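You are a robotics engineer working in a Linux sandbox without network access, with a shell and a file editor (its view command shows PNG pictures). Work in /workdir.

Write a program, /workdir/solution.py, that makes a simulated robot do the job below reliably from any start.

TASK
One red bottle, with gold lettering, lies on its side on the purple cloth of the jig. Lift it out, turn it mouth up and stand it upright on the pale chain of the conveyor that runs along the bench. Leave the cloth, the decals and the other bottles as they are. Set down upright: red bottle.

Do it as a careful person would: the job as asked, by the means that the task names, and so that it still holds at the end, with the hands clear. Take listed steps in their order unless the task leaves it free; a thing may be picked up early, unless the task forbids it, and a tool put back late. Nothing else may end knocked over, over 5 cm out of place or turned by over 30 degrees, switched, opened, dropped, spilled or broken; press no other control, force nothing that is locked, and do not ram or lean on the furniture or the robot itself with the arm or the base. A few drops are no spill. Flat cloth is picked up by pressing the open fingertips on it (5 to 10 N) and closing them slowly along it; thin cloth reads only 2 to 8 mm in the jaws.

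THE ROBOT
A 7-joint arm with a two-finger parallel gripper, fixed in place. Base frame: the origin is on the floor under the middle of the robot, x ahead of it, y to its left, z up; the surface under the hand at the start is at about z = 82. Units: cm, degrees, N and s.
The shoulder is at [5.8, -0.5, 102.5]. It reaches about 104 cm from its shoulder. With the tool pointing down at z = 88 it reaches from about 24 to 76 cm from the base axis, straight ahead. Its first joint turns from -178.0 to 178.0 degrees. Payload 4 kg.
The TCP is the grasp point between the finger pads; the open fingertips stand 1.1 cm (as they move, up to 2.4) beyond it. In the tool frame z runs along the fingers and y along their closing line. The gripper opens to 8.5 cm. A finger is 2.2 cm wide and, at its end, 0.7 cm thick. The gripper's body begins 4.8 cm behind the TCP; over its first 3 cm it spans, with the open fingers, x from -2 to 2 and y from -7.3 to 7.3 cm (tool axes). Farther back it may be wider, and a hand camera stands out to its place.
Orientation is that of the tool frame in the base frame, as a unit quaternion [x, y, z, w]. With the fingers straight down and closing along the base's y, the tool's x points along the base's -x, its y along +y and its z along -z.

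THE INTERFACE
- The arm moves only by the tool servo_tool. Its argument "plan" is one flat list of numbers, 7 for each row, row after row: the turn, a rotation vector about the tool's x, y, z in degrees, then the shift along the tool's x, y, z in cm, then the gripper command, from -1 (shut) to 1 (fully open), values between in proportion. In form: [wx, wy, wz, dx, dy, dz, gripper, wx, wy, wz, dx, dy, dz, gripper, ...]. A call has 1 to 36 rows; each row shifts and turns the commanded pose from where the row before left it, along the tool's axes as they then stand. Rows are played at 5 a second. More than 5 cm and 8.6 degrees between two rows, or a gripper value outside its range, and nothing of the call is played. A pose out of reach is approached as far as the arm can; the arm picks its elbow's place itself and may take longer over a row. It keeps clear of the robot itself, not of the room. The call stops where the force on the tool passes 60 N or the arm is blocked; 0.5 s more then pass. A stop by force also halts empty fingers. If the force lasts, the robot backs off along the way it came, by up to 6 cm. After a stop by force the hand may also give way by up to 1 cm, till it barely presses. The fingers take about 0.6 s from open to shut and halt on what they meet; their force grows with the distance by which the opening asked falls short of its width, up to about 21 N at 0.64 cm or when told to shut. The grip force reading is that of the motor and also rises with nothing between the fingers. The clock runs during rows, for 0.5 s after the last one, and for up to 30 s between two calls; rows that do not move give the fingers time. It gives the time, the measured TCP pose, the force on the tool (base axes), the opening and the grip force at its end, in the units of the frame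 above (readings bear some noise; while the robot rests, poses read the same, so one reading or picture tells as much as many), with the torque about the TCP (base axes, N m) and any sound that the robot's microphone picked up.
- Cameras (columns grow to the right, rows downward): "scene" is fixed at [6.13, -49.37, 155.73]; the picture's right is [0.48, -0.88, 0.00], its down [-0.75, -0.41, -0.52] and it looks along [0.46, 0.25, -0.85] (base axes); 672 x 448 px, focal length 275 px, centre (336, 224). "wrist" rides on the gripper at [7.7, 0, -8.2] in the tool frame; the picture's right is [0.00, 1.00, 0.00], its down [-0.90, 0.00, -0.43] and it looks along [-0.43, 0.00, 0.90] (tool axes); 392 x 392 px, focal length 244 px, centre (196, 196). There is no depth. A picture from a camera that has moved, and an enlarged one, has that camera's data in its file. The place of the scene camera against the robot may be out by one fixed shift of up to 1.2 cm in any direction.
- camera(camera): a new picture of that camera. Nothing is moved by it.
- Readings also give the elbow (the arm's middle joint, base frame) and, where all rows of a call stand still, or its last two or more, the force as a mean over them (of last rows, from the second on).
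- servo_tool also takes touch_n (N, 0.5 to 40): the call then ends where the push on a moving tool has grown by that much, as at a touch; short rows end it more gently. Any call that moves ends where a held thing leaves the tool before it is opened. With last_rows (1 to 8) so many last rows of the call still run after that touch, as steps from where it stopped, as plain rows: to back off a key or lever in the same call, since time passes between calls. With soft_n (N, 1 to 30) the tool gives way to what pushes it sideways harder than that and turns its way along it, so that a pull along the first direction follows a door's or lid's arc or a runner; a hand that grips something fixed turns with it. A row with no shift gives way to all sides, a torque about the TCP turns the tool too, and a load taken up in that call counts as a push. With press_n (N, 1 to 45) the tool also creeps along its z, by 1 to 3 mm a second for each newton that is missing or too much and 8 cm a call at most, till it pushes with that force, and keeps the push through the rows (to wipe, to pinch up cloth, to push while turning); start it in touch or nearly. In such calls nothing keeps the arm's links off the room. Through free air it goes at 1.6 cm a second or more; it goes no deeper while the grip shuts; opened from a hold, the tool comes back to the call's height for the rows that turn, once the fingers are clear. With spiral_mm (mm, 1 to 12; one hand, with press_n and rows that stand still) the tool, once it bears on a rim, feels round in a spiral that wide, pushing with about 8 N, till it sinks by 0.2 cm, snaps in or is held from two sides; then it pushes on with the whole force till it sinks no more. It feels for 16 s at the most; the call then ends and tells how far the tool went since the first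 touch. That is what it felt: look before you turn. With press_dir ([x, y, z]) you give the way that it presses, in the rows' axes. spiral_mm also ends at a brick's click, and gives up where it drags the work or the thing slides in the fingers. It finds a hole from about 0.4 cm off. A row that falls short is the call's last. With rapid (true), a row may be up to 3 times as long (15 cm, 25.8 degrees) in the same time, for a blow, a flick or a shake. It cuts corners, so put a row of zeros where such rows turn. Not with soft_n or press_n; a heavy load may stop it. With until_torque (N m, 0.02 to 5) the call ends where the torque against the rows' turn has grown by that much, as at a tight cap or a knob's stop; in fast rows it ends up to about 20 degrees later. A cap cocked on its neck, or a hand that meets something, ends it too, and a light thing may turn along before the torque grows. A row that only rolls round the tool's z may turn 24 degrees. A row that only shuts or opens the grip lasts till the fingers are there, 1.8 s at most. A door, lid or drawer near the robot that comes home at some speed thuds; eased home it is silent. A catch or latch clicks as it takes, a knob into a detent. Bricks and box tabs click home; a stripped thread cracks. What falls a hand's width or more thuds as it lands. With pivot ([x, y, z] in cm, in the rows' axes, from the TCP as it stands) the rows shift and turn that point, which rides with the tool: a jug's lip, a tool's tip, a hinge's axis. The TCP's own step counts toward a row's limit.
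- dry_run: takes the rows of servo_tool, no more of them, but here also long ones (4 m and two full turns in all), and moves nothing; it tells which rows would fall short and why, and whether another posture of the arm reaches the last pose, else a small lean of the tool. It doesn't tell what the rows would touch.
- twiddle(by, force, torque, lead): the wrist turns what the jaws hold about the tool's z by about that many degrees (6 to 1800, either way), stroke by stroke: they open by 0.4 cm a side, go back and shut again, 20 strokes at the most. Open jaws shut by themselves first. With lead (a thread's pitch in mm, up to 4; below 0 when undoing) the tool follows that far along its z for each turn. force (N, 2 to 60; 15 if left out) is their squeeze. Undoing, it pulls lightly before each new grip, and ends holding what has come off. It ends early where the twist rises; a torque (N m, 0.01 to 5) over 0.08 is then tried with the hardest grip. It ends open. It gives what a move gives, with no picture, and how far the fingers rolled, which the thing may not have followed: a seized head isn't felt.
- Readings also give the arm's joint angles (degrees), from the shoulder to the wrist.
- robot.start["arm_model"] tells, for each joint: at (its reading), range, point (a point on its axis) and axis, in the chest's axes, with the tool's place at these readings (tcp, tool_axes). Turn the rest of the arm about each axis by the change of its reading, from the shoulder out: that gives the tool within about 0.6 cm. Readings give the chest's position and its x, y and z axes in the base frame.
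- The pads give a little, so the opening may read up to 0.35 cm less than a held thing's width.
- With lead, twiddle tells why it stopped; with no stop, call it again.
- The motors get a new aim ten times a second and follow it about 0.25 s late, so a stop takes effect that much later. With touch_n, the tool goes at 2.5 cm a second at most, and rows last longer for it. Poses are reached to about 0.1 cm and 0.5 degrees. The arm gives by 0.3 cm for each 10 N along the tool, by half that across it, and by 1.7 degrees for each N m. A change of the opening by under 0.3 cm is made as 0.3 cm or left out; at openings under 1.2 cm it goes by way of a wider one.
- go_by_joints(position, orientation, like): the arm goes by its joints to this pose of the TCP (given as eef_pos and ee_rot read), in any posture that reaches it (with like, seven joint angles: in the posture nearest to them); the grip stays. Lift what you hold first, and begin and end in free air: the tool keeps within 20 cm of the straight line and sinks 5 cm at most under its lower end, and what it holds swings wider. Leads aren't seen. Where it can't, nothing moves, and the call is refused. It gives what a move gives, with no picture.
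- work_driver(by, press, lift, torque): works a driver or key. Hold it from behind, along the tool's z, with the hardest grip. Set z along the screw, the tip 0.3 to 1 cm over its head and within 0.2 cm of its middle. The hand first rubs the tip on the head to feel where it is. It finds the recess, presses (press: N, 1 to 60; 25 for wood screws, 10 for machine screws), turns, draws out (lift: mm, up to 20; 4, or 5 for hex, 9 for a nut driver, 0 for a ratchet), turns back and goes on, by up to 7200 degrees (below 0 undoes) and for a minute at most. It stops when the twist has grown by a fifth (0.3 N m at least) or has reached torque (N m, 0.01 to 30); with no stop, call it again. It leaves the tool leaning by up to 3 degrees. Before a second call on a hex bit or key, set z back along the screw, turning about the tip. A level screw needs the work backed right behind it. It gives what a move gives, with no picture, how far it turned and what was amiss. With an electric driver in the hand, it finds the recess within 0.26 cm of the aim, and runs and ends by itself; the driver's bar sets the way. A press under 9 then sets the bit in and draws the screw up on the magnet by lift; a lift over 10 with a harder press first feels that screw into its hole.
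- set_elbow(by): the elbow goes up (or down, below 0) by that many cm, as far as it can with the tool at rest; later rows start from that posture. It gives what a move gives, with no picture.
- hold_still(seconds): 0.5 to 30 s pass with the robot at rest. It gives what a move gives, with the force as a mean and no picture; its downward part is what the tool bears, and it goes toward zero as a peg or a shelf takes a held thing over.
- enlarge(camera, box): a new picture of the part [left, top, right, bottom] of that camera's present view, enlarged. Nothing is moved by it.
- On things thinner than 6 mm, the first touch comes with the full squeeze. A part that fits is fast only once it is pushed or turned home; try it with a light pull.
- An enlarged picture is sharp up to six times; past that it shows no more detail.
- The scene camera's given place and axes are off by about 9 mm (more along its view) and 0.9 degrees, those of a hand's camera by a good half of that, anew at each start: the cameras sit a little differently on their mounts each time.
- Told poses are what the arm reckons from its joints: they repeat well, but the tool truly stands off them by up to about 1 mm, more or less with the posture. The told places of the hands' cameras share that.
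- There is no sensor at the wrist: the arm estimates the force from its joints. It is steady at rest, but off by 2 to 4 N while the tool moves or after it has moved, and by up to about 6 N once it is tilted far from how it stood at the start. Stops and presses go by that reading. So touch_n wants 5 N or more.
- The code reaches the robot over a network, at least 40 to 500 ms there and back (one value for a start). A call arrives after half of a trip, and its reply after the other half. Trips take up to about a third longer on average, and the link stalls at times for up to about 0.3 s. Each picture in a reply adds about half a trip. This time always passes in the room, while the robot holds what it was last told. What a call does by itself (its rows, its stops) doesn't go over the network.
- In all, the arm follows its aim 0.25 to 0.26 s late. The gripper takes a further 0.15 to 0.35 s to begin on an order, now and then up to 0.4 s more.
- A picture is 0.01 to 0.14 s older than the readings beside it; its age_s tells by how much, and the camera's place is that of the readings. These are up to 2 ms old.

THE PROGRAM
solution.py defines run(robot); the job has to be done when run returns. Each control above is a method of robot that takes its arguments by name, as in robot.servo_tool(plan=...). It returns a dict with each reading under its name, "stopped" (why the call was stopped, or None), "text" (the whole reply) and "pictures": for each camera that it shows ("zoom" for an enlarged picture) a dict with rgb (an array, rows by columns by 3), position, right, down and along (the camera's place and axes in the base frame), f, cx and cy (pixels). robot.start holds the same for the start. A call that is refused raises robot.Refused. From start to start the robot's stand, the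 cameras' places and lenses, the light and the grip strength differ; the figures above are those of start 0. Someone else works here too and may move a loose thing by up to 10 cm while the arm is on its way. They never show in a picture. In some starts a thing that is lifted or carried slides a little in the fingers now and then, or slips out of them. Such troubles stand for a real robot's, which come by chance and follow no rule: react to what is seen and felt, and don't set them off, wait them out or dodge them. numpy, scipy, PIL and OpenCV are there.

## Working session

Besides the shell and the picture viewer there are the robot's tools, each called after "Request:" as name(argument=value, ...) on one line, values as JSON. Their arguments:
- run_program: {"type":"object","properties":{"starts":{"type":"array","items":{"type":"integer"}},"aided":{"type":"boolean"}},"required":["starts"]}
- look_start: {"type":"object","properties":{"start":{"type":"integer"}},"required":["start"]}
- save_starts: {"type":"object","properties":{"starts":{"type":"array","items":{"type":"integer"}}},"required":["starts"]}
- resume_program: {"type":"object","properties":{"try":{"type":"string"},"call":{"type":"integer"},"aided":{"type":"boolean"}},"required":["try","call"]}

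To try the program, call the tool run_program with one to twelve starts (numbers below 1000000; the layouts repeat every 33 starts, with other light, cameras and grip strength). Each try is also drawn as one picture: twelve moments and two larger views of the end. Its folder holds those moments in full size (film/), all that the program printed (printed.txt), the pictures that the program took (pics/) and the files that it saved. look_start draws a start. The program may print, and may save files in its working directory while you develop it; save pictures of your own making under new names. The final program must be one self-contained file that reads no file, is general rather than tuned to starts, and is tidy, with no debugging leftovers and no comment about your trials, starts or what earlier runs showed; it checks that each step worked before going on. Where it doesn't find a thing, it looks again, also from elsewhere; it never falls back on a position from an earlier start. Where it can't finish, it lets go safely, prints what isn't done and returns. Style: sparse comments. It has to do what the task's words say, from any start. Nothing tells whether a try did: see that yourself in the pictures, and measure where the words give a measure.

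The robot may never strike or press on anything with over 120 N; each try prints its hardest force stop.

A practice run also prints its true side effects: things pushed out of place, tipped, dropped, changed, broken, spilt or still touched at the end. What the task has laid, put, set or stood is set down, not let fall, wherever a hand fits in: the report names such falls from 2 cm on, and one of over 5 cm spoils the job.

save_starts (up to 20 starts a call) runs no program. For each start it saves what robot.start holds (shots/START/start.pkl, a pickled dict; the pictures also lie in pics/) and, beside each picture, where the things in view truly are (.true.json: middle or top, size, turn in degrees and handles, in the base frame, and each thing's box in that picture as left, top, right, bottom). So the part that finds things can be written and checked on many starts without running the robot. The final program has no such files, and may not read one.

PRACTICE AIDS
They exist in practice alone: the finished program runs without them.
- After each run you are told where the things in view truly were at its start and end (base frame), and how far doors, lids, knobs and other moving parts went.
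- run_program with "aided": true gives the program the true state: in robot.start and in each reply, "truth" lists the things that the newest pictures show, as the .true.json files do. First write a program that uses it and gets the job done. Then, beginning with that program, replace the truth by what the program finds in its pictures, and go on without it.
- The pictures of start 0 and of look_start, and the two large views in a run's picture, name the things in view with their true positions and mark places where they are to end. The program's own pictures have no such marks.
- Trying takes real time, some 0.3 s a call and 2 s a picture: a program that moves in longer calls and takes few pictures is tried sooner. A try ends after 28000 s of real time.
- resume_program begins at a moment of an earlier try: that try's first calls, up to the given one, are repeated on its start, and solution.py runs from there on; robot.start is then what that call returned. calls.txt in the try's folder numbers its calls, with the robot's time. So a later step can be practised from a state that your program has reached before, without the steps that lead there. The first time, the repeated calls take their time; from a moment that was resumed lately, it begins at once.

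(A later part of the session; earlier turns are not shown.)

Request:
run_program(starts=[117,118,119,120,121])

```text
start 117: the program ran to its end; ended at 99 s after 54 calls; force stops 0; side effects: none; picture: runs/038_start117/film.png
truly, at the start (base frame, cm): red bottle with a gold name middle [25.7, -60.7, 88.5], turned -91.0 degrees; conveyor chain middle [73.5, -26.5, 84.4], turned -90.0 degrees; banded red bottle middle [45.0, -15.5, 92.4], turned -80.0 degrees; red bottle with a crooked band middle [40.8, -26.9, 92.4], turned -150.0 degrees; banded red bottle middle [55.5, -17.0, 92.4], turned -110.0 degrees; banded red bottle middle [27.5, -23.3, 92.4], turned 82.0 degrees; banded red bottle middle [20.3, -29.9, 92.4], turned 88.0 degrees; gold name decal middle [47.6, -2.2, 82.0], its own corners [[42.6, -0.7, 82.0], [42.8, -4.3, 82.0], [52.6, -3.8, 82.0], [52.4, -0.2, 82.0]], 100% lying open; square gold decal middle [39.1, -37.4, 82.9], its own corners [[38.1, -35.4, 83.3], [37.1, -38.4, 82.7], [40.2, -39.3, 82.6], [41.1, -36.3, 83.1]], 100% lying open; clear film sheet middle [46.4, -37.7, 83.0], its own corners [[37.2, -31.0, 84.2], [37.2, -44.7, 82.5], [55.0, -43.6, 82.5], [56.2, -31.4, 84.1]], 100% lying open; square gold decal middle [42.3, -39.0, 82.7], its own corners [[40.6, -37.5, 82.9], [40.8, -40.7, 82.6], [44.0, -40.5, 82.6], [43.8, -37.3, 82.9]], 100% lying open; square gold decal middle [38.5, -39.3, 82.7], its own corners [[37.7, -37.2, 82.9], [36.4, -40.1, 82.6], [39.4, -41.4, 82.5], [40.7, -38.5, 82.8]], 100% lying open; square gold decal middle [49.0, -39.8, 82.6], its own corners [[47.8, -37.9, 82.8], [47.1, -41.0, 82.6], [50.2, -41.7, 82.5], [50.9, -38.6, 82.7]], 100% lying open; clear film sheet middle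 [47.2, -40.8, 82.8], its own corners [[38.6, -34.0, 83.6], [37.1, -48.3, 82.5], [56.2, -47.8, 82.5], [56.8, -33.3, 83.7]], 100% lying open; square gold decal middle [55.1, -38.0, 82.8], its own corners [[53.6, -36.3, 83.1], [53.4, -39.4, 82.6], [56.6, -39.6, 82.6], [56.8, -36.5, 83.0]], 100% lying open; red stop key middle [61.1, 6.6, 89.3], slid to -0.0 (shut 0.0, open 0.6)
truly, at the end (base frame, cm): red bottle with a gold name middle [74.4, -43.4, 95.8], turned -89.0 degrees; conveyor chain middle [73.5, -26.5, 84.4], turned -90.0 degrees; square gold decal middle [55.1, -38.0, 82.8], its own corners [[53.6, -36.3, 83.1], [53.4, -39.4, 82.6], [56.6, -39.6, 82.6], [56.8, -36.5, 83.0]], 100% lying open; square gold decal middle [49.0, -39.8, 82.6], its own corners [[47.8, -37.9, 82.8], [47.1, -41.0, 82.6], [50.2, -41.7, 82.5], [50.9, -38.6, 82.7]], 100% lying open; gold name decal middle [48.4, -45.9, 82.5], its own corners [[52.8, -48.6, 82.5], [53.5, -45.1, 82.5], [43.9, -43.1, 82.5], [43.2, -46.6, 82.5]], 100% lying open; clear film sheet middle [47.2, -40.8, 82.8], its own corners [[38.6, -34.0, 83.6], [37.1, -48.3, 82.5], [56.2, -47.8, 82.5], [56.8, -33.3, 83.7]], 100% lying open; steel decal tray middle [47.6, -47.9, 82.9], turned -90.0 degrees; clear film sheet middle [46.4, -37.7, 83.0], its own corners [[37.2, -31.0, 84.2], [37.2, -44.7, 82.5], [55.0, -43.6, 82.5], [56.2, -31.4, 84.1]], 100% lying open; tray liner middle [47.5, -50.4, 82.5], its own corners [[38.8, -41.0, 82.5], [38.8, -59.2, 82.5], [56.0, -60.3, 82.4], [56.4, -41.1, 82.4]], 100% lying open; red bottle with a crooked band middle [40.8, -26.9, 92.4], turned -150.0 degrees; tray liner middle [46.9, -50.6, 82.4], its own corners [[38.0, -41.0, 82.4], [38.0, -59.6, 82.4], [55.5, -60.6, 82.4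], [55.9, -41.0, 82.4]], 100% lying open; tray liner middle [46.9, -50.8, 82.4], its own corners [[37.0, -41.0, 82.4], [37.0, -60.0, 82.4], [56.5, -61.0, 82.4], [56.9, -41.0, 82.4]], 100% lying open; gold name decal middle [51.6, -57.1, 82.5], its own corners [[46.4, -56.3, 82.5], [47.1, -59.8, 82.5], [56.7, -58.0, 82.7], [56.0, -54.5, 82.5]], 100% lying open; square gold decal middle [42.3, -39.0, 82.7], its own corners [[40.6, -37.5, 82.9], [40.8, -40.7, 82.6], [44.0, -40.5, 82.6], [43.8, -37.3, 82.9]], 100% lying open; banded red bottle middle [55.5, -17.0, 92.4], turned -110.0 degrees; gold name decal middle [43.0, -52.9, 82.5], its own corners [[37.9, -51.8, 82.4], [38.4, -55.3, 82.5], [48.1, -54.0, 82.5], [47.6, -50.4, 82.5]], 100% lying open
truly, parts that move: red stop key slides from 0 (shut) to 6 (open) mm: -0 at the start, -0 to -0 on the way, -0 at the end; laser switch turns from -25 (shut) to 25 (open) degrees: 25 at the start, 25 to 25 on the way, 25 at the end; emergency stop slides from 0 (shut) to 9 (open) mm: 0 at the start, 0 to 0 on the way, 0 at the end
Done: the red bottle stands upright on the chain.

start 118: the program ran to its end; ended at 276 s after 122 calls; force stops 0; side effects: none; picture: runs/038_start118/film.png
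truly, at the start (base frame, cm): red bottle with a gold name middle [25.7, -55.7, 88.5], turned -91.0 degrees; conveyor chain middle [73.5, -21.5, 84.4], turned -90.0 degrees; red bottle with a crooked band middle [40.8, -21.9, 92.4], turned -150.0 degrees; banded red bottle middle [27.5, -18.3, 92.4], turned 82.0 degrees; banded red bottle middle [45.0, -10.5, 92.4], turned -80.0 degrees; banded red bottle middle [20.3, -24.9, 92.4], turned 88.0 degrees; banded red bottle middle [55.5, -12.0, 92.4], turned -110.0 degrees; laser switch middle [33.5, -51.9, 130.3], turned to 25.0 degrees (shut -25.0, open 25.0); square gold decal middle [39.1, -32.4, 82.9], its own corners [[38.1, -30.4, 83.3], [37.1, -33.4, 82.7], [40.2, -34.3, 82.6], [41.1, -31.3, 83.1]], 100% lying open; square gold decal middle [38.5, -34.3, 82.7], its own corners [[37.7, -32.2, 82.9], [36.4, -35.1, 82.6], [39.4, -36.4, 82.5], [40.7, -33.5, 82.8]], 100% lying open; clear film sheet middle [46.4, -32.7, 83.0], its own corners [[37.2, -26.0, 84.2], [37.2, -39.7, 82.5], [55.0, -38.6, 82.5], [56.2, -26.4, 84.1]], 100% lying open; square gold decal middle [42.3, -34.0, 82.7], its own corners [[40.6, -32.5, 82.9], [40.8, -35.7, 82.6], [44.0, -35.5, 82.6], [43.8, -32.3, 82.9]], 100% lying open; clear film sheet middle [47.2, -35.8, 82.8], its own corners [[38.6, -29.0, 83.6], [37.1, -43.3, 82.5], [56.2, -42.8, 82.5], [56.8, -28.3, 83.7]], 100% lying open; square gold decal middle [49.0, -34.8, 82.6], its own corners [[47.8, -32.9, 82.8], [47.1, -36.0, 82.6], [50.2, -36.7, 82.5], [50.9, -33.6, 82.7]], 100% lying open; square gold decal middle [55.1, -33.0, 82.8], its own corners [[53.6, -31.3, 83.1], [53.4, -34.4, 82.6], [56.6, -34.6, 82.6], [56.8, -31.5, 83.0]], 100% lying open; gold name decal middle [48.4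, -40.9, 82.5], its own corners [[52.8, -43.6, 82.5], [53.5, -40.1, 82.5], [43.9, -38.1, 82.5], [43.2, -41.6, 82.5]], 100% lying open
truly, at the end (base frame, cm): red bottle with a gold name middle [74.7, -38.1, 95.8], turned -82.0 degrees; conveyor chain middle [73.5, -21.5, 84.4], turned -90.0 degrees; square gold decal middle [49.0, -34.8, 82.6], its own corners [[47.8, -32.9, 82.8], [47.1, -36.0, 82.6], [50.2, -36.7, 82.5], [50.9, -33.6, 82.7]], 100% lying open; gold name decal middle [48.4, -40.9, 82.5], its own corners [[52.8, -43.6, 82.5], [53.5, -40.1, 82.5], [43.9, -38.1, 82.5], [43.2, -41.6, 82.5]], 100% lying open; clear film sheet middle [47.2, -35.8, 82.8], its own corners [[38.6, -29.0, 83.6], [37.1, -43.3, 82.5], [56.2, -42.8, 82.5], [56.8, -28.3, 83.7]], 100% lying open; steel decal tray middle [47.6, -42.9, 82.9], turned -90.0 degrees; clear film sheet middle [46.4, -32.7, 83.0], its own corners [[37.2, -26.0, 84.2], [37.2, -39.7, 82.5], [55.0, -38.6, 82.5], [56.2, -26.4, 84.1]], 100% lying open; red bottle with a crooked band middle [40.8, -21.9, 92.4], turned -150.0 degrees; tray liner middle [47.5, -45.4, 82.5], its own corners [[38.8, -36.0, 82.5], [38.8, -54.2, 82.5], [56.0, -55.3, 82.4], [56.4, -36.1, 82.4]], 100% lying open; tray liner middle [46.9, -45.6, 82.4], its own corners [[38.0, -36.0, 82.4], [38.0, -54.6, 82.4], [55.5, -55.6, 82.4], [55.9, -36.0, 82.4]], 100% lying open; tray liner middle [46.9, -45.8, 82.4], its own corners [[37.0, -36.0, 82.4], [37.0, -55.0, 82.4], [56.5, -56.0, 82.4], [56.9, -36.0, 82.4]], 100% lying open; banded red bottle middle [55.5, -12.0, 92.4], turned -110.0 degrees; gold name decal middle [43.0, -47.9, 82.5], its own corners [[37.9, -46.8, 82.4], [38.4, -50.3, 82.5], [48.1, -49.0, 82.5], [47.6, -45.4, 82.5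]], 100% lying open; laser cord middle [47.4, -49.9, 139.8]; gold name decal middle [50.4, -55.9, 82.5], its own corners [[45.2, -55.5, 82.5], [46.3, -58.9, 82.9], [55.6, -56.3, 82.4], [54.7, -52.8, 82.6]], 100% lying open; gold name decal middle [47.4, -55.9, 82.6], its own corners [[52.2, -58.0, 82.8], [52.4, -54.4, 82.6], [42.6, -53.8, 82.5], [42.4, -57.4, 82.7]], 100% lying open
truly, parts that move: laser switch turns from -25 (shut) to 25 (open) degrees: 25 at the start, 25 to 25 on the way, 25 at the end
Starting over: the bottle slipped out of the fingers.
Starting over: the bottle slipped out of the fingers.
Starting over: the bottle slipped out of the fingers.
Done: the red bottle stands upright on the chain.

start 119: the program ran to its end; ended at 93 s after 52 calls; force stops 0; side effects: none; picture: runs/038_start119/film.png
truly, at the start (base frame, cm): red bottle with a gold name middle [25.7, -60.7, 88.5], turned -91.0 degrees; conveyor chain middle [73.5, -26.5, 84.4], turned -90.0 degrees; red bottle with a crooked band middle [40.8, -26.9, 92.4], turned -150.0 degrees; banded red bottle middle [27.5, -23.3, 92.4], turned 82.0 degrees; banded red bottle middle [20.3, -29.9, 92.4], turned 88.0 degrees; square gold decal middle [39.1, -37.4, 82.9], its own corners [[38.1, -35.4, 83.3], [37.1, -38.4, 82.7], [40.2, -39.3, 82.6], [41.1, -36.3, 83.1]], 100% lying open; square gold decal middle [38.5, -39.3, 82.7], its own corners [[37.7, -37.2, 82.9], [36.4, -40.1, 82.6], [39.4, -41.4, 82.5], [40.7, -38.5, 82.8]], 100% lying open; banded red bottle middle [45.0, -15.5, 92.4], turned -80.0 degrees; square gold decal middle [42.3, -39.0, 82.7], its own corners [[40.6, -37.5, 82.9], [40.8, -40.7, 82.6], [44.0, -40.5, 82.6], [43.8, -37.3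, 82.9]], 100% lying open; clear film sheet middle [46.4, -37.7, 83.0], its own corners [[37.2, -31.0, 84.2], [37.2, -44.7, 82.5], [55.0, -43.6, 82.5], [56.2, -31.4, 84.1]], 100% lying open; clear film sheet middle [47.2, -40.8, 82.8], its own corners [[38.6, -34.0, 83.6], [37.1, -48.3, 82.5], [56.2, -47.8, 82.5], [56.8, -33.3, 83.7]], 100% lying open; square gold decal middle [49.0, -39.8, 82.6], its own corners [[47.8, -37.9, 82.8], [47.1, -41.0, 82.6], [50.2, -41.7, 82.5], [50.9, -38.6, 82.7]], 100% lying open; banded red bottle middle [55.5, -17.0, 92.4], turned -110.0 degrees; gold name decal middle [48.4, -45.9, 82.5], its own corners [[52.8, -48.6, 82.5], [53.5, -45.1, 82.5], [43.9, -43.1, 82.5], [43.2, -46.6, 82.5]], 100% lying open; steel decal tray middle [47.6, -47.9, 82.9], turned -90.0 degrees; square gold decal middle [55.1, -38.0, 82.8], its own corners [[53.6, -36.3, 83.1], [53.4, -39.4, 82.6], [56.6, -39.6, 82.6], [56.8, -36.5, 83.0]], 100% lying open
truly, at the end (base frame, cm): red bottle with a gold name middle [74.1, -42.6, 95.8], turned -91.0 degrees; conveyor chain middle [73.5, -26.5, 84.4], turned -90.0 degrees; square gold decal middle [55.1, -38.0, 82.8], its own corners [[53.6, -36.3, 83.1], [53.4, -39.4, 82.6], [56.6, -39.6, 82.6], [56.8, -36.5, 83.0]], 100% lying open; square gold decal middle [49.0, -39.8, 82.6], its own corners [[47.8, -37.9, 82.8], [47.1, -41.0, 82.6], [50.2, -41.7, 82.5], [50.9, -38.6, 82.7]], 100% lying open; gold name decal middle [48.4, -45.9, 82.5], its own corners [[52.8, -48.6, 82.5], [53.5, -45.1, 82.5], [43.9, -43.1, 82.5], [43.2, -46.6, 82.5]], 100% lying open; clear film sheet middle [47.2, -40.8, 82.8], its own corners [[38.6, -34.0, 83.6], [37.1, -48.3, 82.5], [56.2, -47.8, 82.5], [56.8, -33.3, 83.7]],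 100% lying open; red bottle with a crooked band middle [40.8, -26.9, 92.4], turned -150.0 degrees; steel decal tray middle [47.6, -47.9, 82.9], turned -90.0 degrees; clear film sheet middle [46.4, -37.7, 83.0], its own corners [[37.2, -31.0, 84.2], [37.2, -44.7, 82.5], [55.0, -43.6, 82.5], [56.2, -31.4, 84.1]], 100% lying open; tray liner middle [47.5, -50.4, 82.5], its own corners [[38.8, -41.0, 82.5], [38.8, -59.2, 82.5], [56.0, -60.3, 82.4], [56.4, -41.1, 82.4]], 100% lying open; tray liner middle [46.9, -50.6, 82.4], its own corners [[38.0, -41.0, 82.4], [38.0, -59.6, 82.4], [55.5, -60.6, 82.4], [55.9, -41.0, 82.4]], 100% lying open; tray liner middle [46.9, -50.8, 82.4], its own corners [[37.0, -41.0, 82.4], [37.0, -60.0, 82.4], [56.5, -61.0, 82.4], [56.9, -41.0, 82.4]], 100% lying open; square gold decal middle [42.3, -39.0, 82.7], its own corners [[40.6, -37.5, 82.9], [40.8, -40.7, 82.6], [44.0, -40.5, 82.6], [43.8, -37.3, 82.9]], 100% lying open; gold name decal middle [51.6, -57.1, 82.5], its own corners [[46.4, -56.3, 82.5], [47.1, -59.8, 82.5], [56.7, -58.0, 82.7], [56.0, -54.5, 82.5]], 100% lying open; gold name decal middle [43.0, -52.9, 82.5], its own corners [[37.9, -51.8, 82.4], [38.4, -55.3, 82.5], [48.1, -54.0, 82.5], [47.6, -50.4, 82.5]], 100% lying open; square gold decal middle [39.1, -37.4, 82.9], its own corners [[38.1, -35.4, 83.3], [37.1, -38.4, 82.7], [40.2, -39.3, 82.6], [41.1, -36.3, 83.1]], 100% lying open
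truly, parts that move: laser switch turns from -25 (shut) to 25 (open) degrees: 25 at the start, 25 to 25 on the way, 25 at the end; emergency stop slides from 0 (shut) to 9 (open) mm: 0 at the start, 0 to 0 on the way, 0 at the end
Done: the red bottle stands upright on the chain.

start 120: the program ran to its end; ended at 138 s after 76 calls; force stops 0; side effects: none; picture: runs/038_start120/film.png
truly, at the start (base frame, cm): red bottle with a gold name middle [25.7, -55.7, 88.5], turned -91.0 degrees; conveyor chain middle [73.5, -21.5, 84.4], turned -90.0 degrees; banded red bottle middle [20.3, -24.9, 92.4], turned 88.0 degrees; banded red bottle middle [27.5, -18.3, 92.4], turned 82.0 degrees; red bottle with a crooked band middle [40.8, -21.9, 92.4], turned -150.0 degrees; square gold decal middle [38.5, -34.3, 82.7], its own corners [[37.7, -32.2, 82.9], [36.4, -35.1, 82.6], [39.4, -36.4, 82.5], [40.7, -33.5, 82.8]], 100% lying open; square gold decal middle [39.1, -32.4, 82.9], its own corners [[38.1, -30.4, 83.3], [37.1, -33.4, 82.7], [40.2, -34.3, 82.6], [41.1, -31.3, 83.1]], 100% lying open; laser switch middle [33.5, -51.9, 130.3], turned to 25.0 degrees (shut -25.0, open 25.0); square gold decal middle [42.3, -34.0, 82.7], its own corners [[40.6, -32.5, 82.9], [40.8, -35.7, 82.6], [44.0, -35.5, 82.6], [43.8, -32.3, 82.9]], 100% lying open; clear film sheet middle [46.4, -32.7, 83.0], its own corners [[37.2, -26.0, 84.2], [37.2, -39.7, 82.5], [55.0, -38.6, 82.5], [56.2, -26.4, 84.1]], 100% lying open; clear film sheet middle [47.2, -35.8, 82.8], its own corners [[38.6, -29.0, 83.6], [37.1, -43.3, 82.5], [56.2, -42.8, 82.5], [56.8, -28.3, 83.7]], 100% lying open; gold name decal middle [43.0, -47.9, 82.5], its own corners [[37.9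, -46.8, 82.4], [38.4, -50.3, 82.5], [48.1, -49.0, 82.5], [47.6, -45.4, 82.5]], 100% lying open; purple cloth middle [19.2, -56.3, 84.3], its own corners [[11.8, -48.6, 81.4], [10.2, -62.9, 82.2], [26.3, -64.9, 82.7], [28.3, -49.2, 83.4]], 85% lying open; steel decal tray middle [47.6, -42.9, 82.9], turned -90.0 degrees; gold name decal middle [48.4, -40.9, 82.5], its own corners [[52.8, -43.6, 82.5], [53.5, -40.1, 82.5], [43.9, -38.1, 82.5], [43.2, -41.6, 82.5]], 100% lying open; square gold decal middle [49.0, -34.8, 82.6], its own corners [[47.8, -32.9, 82.8], [47.1, -36.0, 82.6], [50.2, -36.7, 82.5], [50.9, -33.6, 82.7]], 100% lying open
truly, at the end (base frame, cm): red bottle with a gold name middle [74.5, -38.1, 95.8], turned -73.0 degrees; conveyor chain middle [73.5, -21.5, 84.4], turned -90.0 degrees; square gold decal middle [55.1, -33.0, 82.8], its own corners [[53.6, -31.3, 83.1], [53.4, -34.4, 82.6], [56.6, -34.6, 82.6], [56.8, -31.5, 83.0]], 100% lying open; square gold decal middle [49.0, -34.8, 82.6], its own corners [[47.8, -32.9, 82.8], [47.1, -36.0, 82.6], [50.2, -36.7, 82.5], [50.9, -33.6, 82.7]], 100% lying open; gold name decal middle [48.4, -40.9, 82.5], its own corners [[52.8, -43.6, 82.5], [53.5, -40.1, 82.5], [43.9, -38.1, 82.5], [43.2, -41.6, 82.5]], 100% lying open; clear film sheet middle [47.2, -35.8, 82.8], its own corners [[38.6, -29.0, 83.6], [37.1, -43.3, 82.5], [56.2, -42.8, 82.5], [56.8, -28.3, 83.7]], 100% lying open; steel decal tray middle [47.6, -42.9, 82.9], turned -90.0 degrees; clear film sheet middle [46.4, -32.7, 83.0], its own corners [[37.2, -26.0, 84.2], [37.2, -39.7, 82.5], [55.0, -38.6, 82.5], [56.2, -26.4, 84.1]], 100% lying open; red bottle with a crooked band middle [40.8, -21.9, 92.4], turned -150.0 degrees; tray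 liner middle [47.5, -45.4, 82.5], its own corners [[38.8, -36.0, 82.5], [38.8, -54.2, 82.5], [56.0, -55.3, 82.4], [56.4, -36.1, 82.4]], 100% lying open; tray liner middle [46.9, -45.6, 82.4], its own corners [[38.0, -36.0, 82.4], [38.0, -54.6, 82.4], [55.5, -55.6, 82.4], [55.9, -36.0, 82.4]], 100% lying open; tray liner middle [46.9, -45.8, 82.4], its own corners [[37.0, -36.0, 82.4], [37.0, -55.0, 82.4], [56.5, -56.0, 82.4], [56.9, -36.0, 82.4]], 100% lying open; gold name decal middle [51.6, -52.1, 82.5], its own corners [[46.4, -51.3, 82.5], [47.1, -54.8, 82.5], [56.7, -53.0, 82.7], [56.1, -49.5, 82.5]], 100% lying open; square gold decal middle [42.3, -34.0, 82.7], its own corners [[40.6, -32.5, 82.9], [40.8, -35.7, 82.6], [44.0, -35.5, 82.6], [43.8, -32.3, 82.9]], 100% lying open; banded red bottle middle [55.5, -12.0, 92.4], turned -110.0 degrees; gold name decal middle [43.0, -47.9, 82.5], its own corners [[37.9, -46.8, 82.4], [38.4, -50.3, 82.5], [48.1, -49.0, 82.5], [47.6, -45.4, 82.5]], 100% lying open
truly, parts that move: laser switch turns from -25 (shut) to 25 (open) degrees: 25 at the start, 25 to 25 on the way, 25 at the end
Starting over: the bottle slipped out of the fingers.
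Done: the red bottle stands upright on the chain.

start 121: the program ran to its end; ended at 203 s after 96 calls; force stops 0; side effects: none; picture: runs/038_start121/film.png
truly, at the start (base frame, cm): red bottle with a gold name middle [25.7, -60.7, 88.5], turned -91.0 degrees; conveyor chain middle [73.5, -26.5, 84.4], turned -90.0 degrees; emergency stop middle [61.1, 1.2, 90.9], slid to 0.0 (shut 0.0, open 0.9); banded red bottle middle [45.0, -15.5, 92.4], turned -80.0 degrees; red stop key middle [61.1, 6.6, 89.3], slid to -0.0 (shut 0.0, open 0.6); gold name decal middle [47.6, -2.2, 82.0], its own corners [[42.6, -0.7, 82.0], [42.8, -4.3, 82.0], [52.6, -3.7, 82.0], [52.4, -0.1, 82.0]], 100% lying open; green start key middle [61.1, 10.4, 89.3], slid to -0.0 (shut 0.0, open 0.6); film with spare decals middle [47.8, 6.5, 82.0], its own corners [[41.1, 18.5, 82.0], [41.0, -5.5, 82.0], [54.5, -5.5, 82.0], [54.6, 18.5, 82.0]], 100% lying open; gold band decal middle [47.6, 9.5, 82.0], its own corners [[46.3, 17.0, 82.0], [46.3, 2.0, 82.0], [48.9, 2.0, 82.0], [48.9, 17.0, 82.0]], 100% lying open; gold band decal middle [43.3, 9.5, 82.0], its own corners [[41.7, 17.0, 82.0], [42.3, 2.0, 82.0], [44.9, 2.0, 82.0], [44.3, 17.0, 82.0]], 100% lying open; banded red bottle middle [55.5, -17.0, 92.4], turned -110.0 degrees; flaked band decal middle [51.9, 9.5, 82.0], its own corners [[50.9, 17.0, 82.0], [50.3, 2.0, 82.0], [52.9, 2.0, 82.0], [53.5, 17.0, 82.0]], 100% lying open; speed dial middle [61.1, 14.7, 89.0], turned to 90.0 degrees (shut 0.0, open 180.0); conveyor main switch middle [61.1, 19.3, 89.0], turned to 90.0 degrees (shut 0.0, open 90.0); red bottle with a crooked band middle [40.8, -26.9, 92.4], turned -150.0 degrees; banded red bottle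 middle [27.5, -23.3, 92.4], turned 82.0 degrees
truly, at the end (base frame, cm): red bottle with a gold name middle [73.9, -42.7, 95.8], turned -63.0 degrees; conveyor chain middle [73.5, -26.5, 84.4], turned -90.0 degrees; square gold decal middle [55.1, -37.9, 82.8], its own corners [[53.7, -36.3, 83.1], [53.4, -39.4, 82.6], [56.6, -39.6, 82.6], [56.8, -36.5, 83.0]], 100% lying open; square gold decal middle [49.0, -39.8, 82.6], its own corners [[47.8, -37.8, 82.8], [47.1, -40.9, 82.6], [50.2, -41.7, 82.5], [51.0, -38.6, 82.7]], 100% lying open; gold name decal middle [48.4, -45.9, 82.5], its own corners [[52.8, -48.6, 82.5], [53.5, -45.1, 82.5], [43.9, -43.1, 82.5], [43.2, -46.6, 82.5]], 100% lying open; clear film sheet middle [47.2, -40.8, 82.8], its own corners [[38.6, -33.9, 83.6], [37.1, -48.2, 82.5], [56.2, -47.8, 82.5], [56.8, -33.3, 83.7]], 100% lying open; steel decal tray middle [47.6, -47.9, 82.9], turned -90.0 degrees; clear film sheet middle [46.4, -37.7, 83.0], its own corners [[37.2, -31.0, 84.2], [37.2, -44.7, 82.5], [55.1, -43.6, 82.5], [56.2, -31.4, 84.1]], 100% lying open; red bottle with a crooked band middle [40.8, -26.9, 92.4], turned -150.0 degrees; tray liner middle [47.5, -50.4, 82.5], its own corners [[38.9, -41.0, 82.5], [38.8, -59.2, 82.5], [56.0, -60.3, 82.4], [56.4, -41.1, 82.4]], 100% lying open; tray liner middle [46.9, -50.6, 82.4], its own corners [[38.1, -41.0, 82.4], [38.1, -59.6, 82.4], [55.5, -60.6, 82.4], [55.9, -41.0, 82.4]], 100% lying open; tray liner middle [46.9, -50.8, 82.4], its own corners [[37.1, -41.0, 82.4], [37.1, -60.0, 82.4], [56.5, -61.0, 82.4], [56.9, -41.0, 82.4]], 100% lying open; gold name decal middle [51.6, -57.1, 82.5], its own corners [[46.4, -56.2, 82.5], [47.1, -59.8, 82.5], [56.7, -58.0, 82.7], [56.1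, -54.5, 82.5]], 100% lying open; square gold decal middle [42.3, -39.0, 82.7], its own corners [[40.6, -37.5, 82.9], [40.8, -40.7, 82.6], [44.0, -40.5, 82.6], [43.8, -37.3, 82.9]], 100% lying open; gold name decal middle [43.0, -52.9, 82.5], its own corners [[37.9, -51.8, 82.4], [38.4, -55.3, 82.5], [48.1, -54.0, 82.5], [47.6, -50.4, 82.5]], 100% lying open; square gold decal middle [39.1, -37.4, 82.9], its own corners [[38.1, -35.4, 83.3], [37.1, -38.4, 82.7], [40.2, -39.3, 82.6], [41.1, -36.3, 83.1]], 100% lying open
truly, parts that move: emergency stop slides from 0 (shut) to 9 (open) mm: 0 at the start, 0 to 0 on the way, 0 at the end; red stop key slides from 0 (shut) to 6 (open) mm: -0 at the start, -0 to -0 on the way, -0 at the end; green start key slides from 0 (shut) to 6 (open) mm: -0 at the start, -0 to -0 on the way, -0 at the end; speed dial turns from 0 (shut) to 180 (open) degrees: 90 at the start, 90 to 90 on the way, 90 at the end; conveyor main switch turns from 0 (shut) to 90 (open) degrees: 90 at the start, 90 to 90 on the way, 90 at the end; laser switch turns from -25 (shut) to 25 (open) degrees: 25 at the start, 25 to 25 on the way, 25 at the end
Starting over: the bottle slipped out of the fingers.
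Starting over: the bottle slipped out of the fingers.
Done: the red bottle stands upright on the chain.
```

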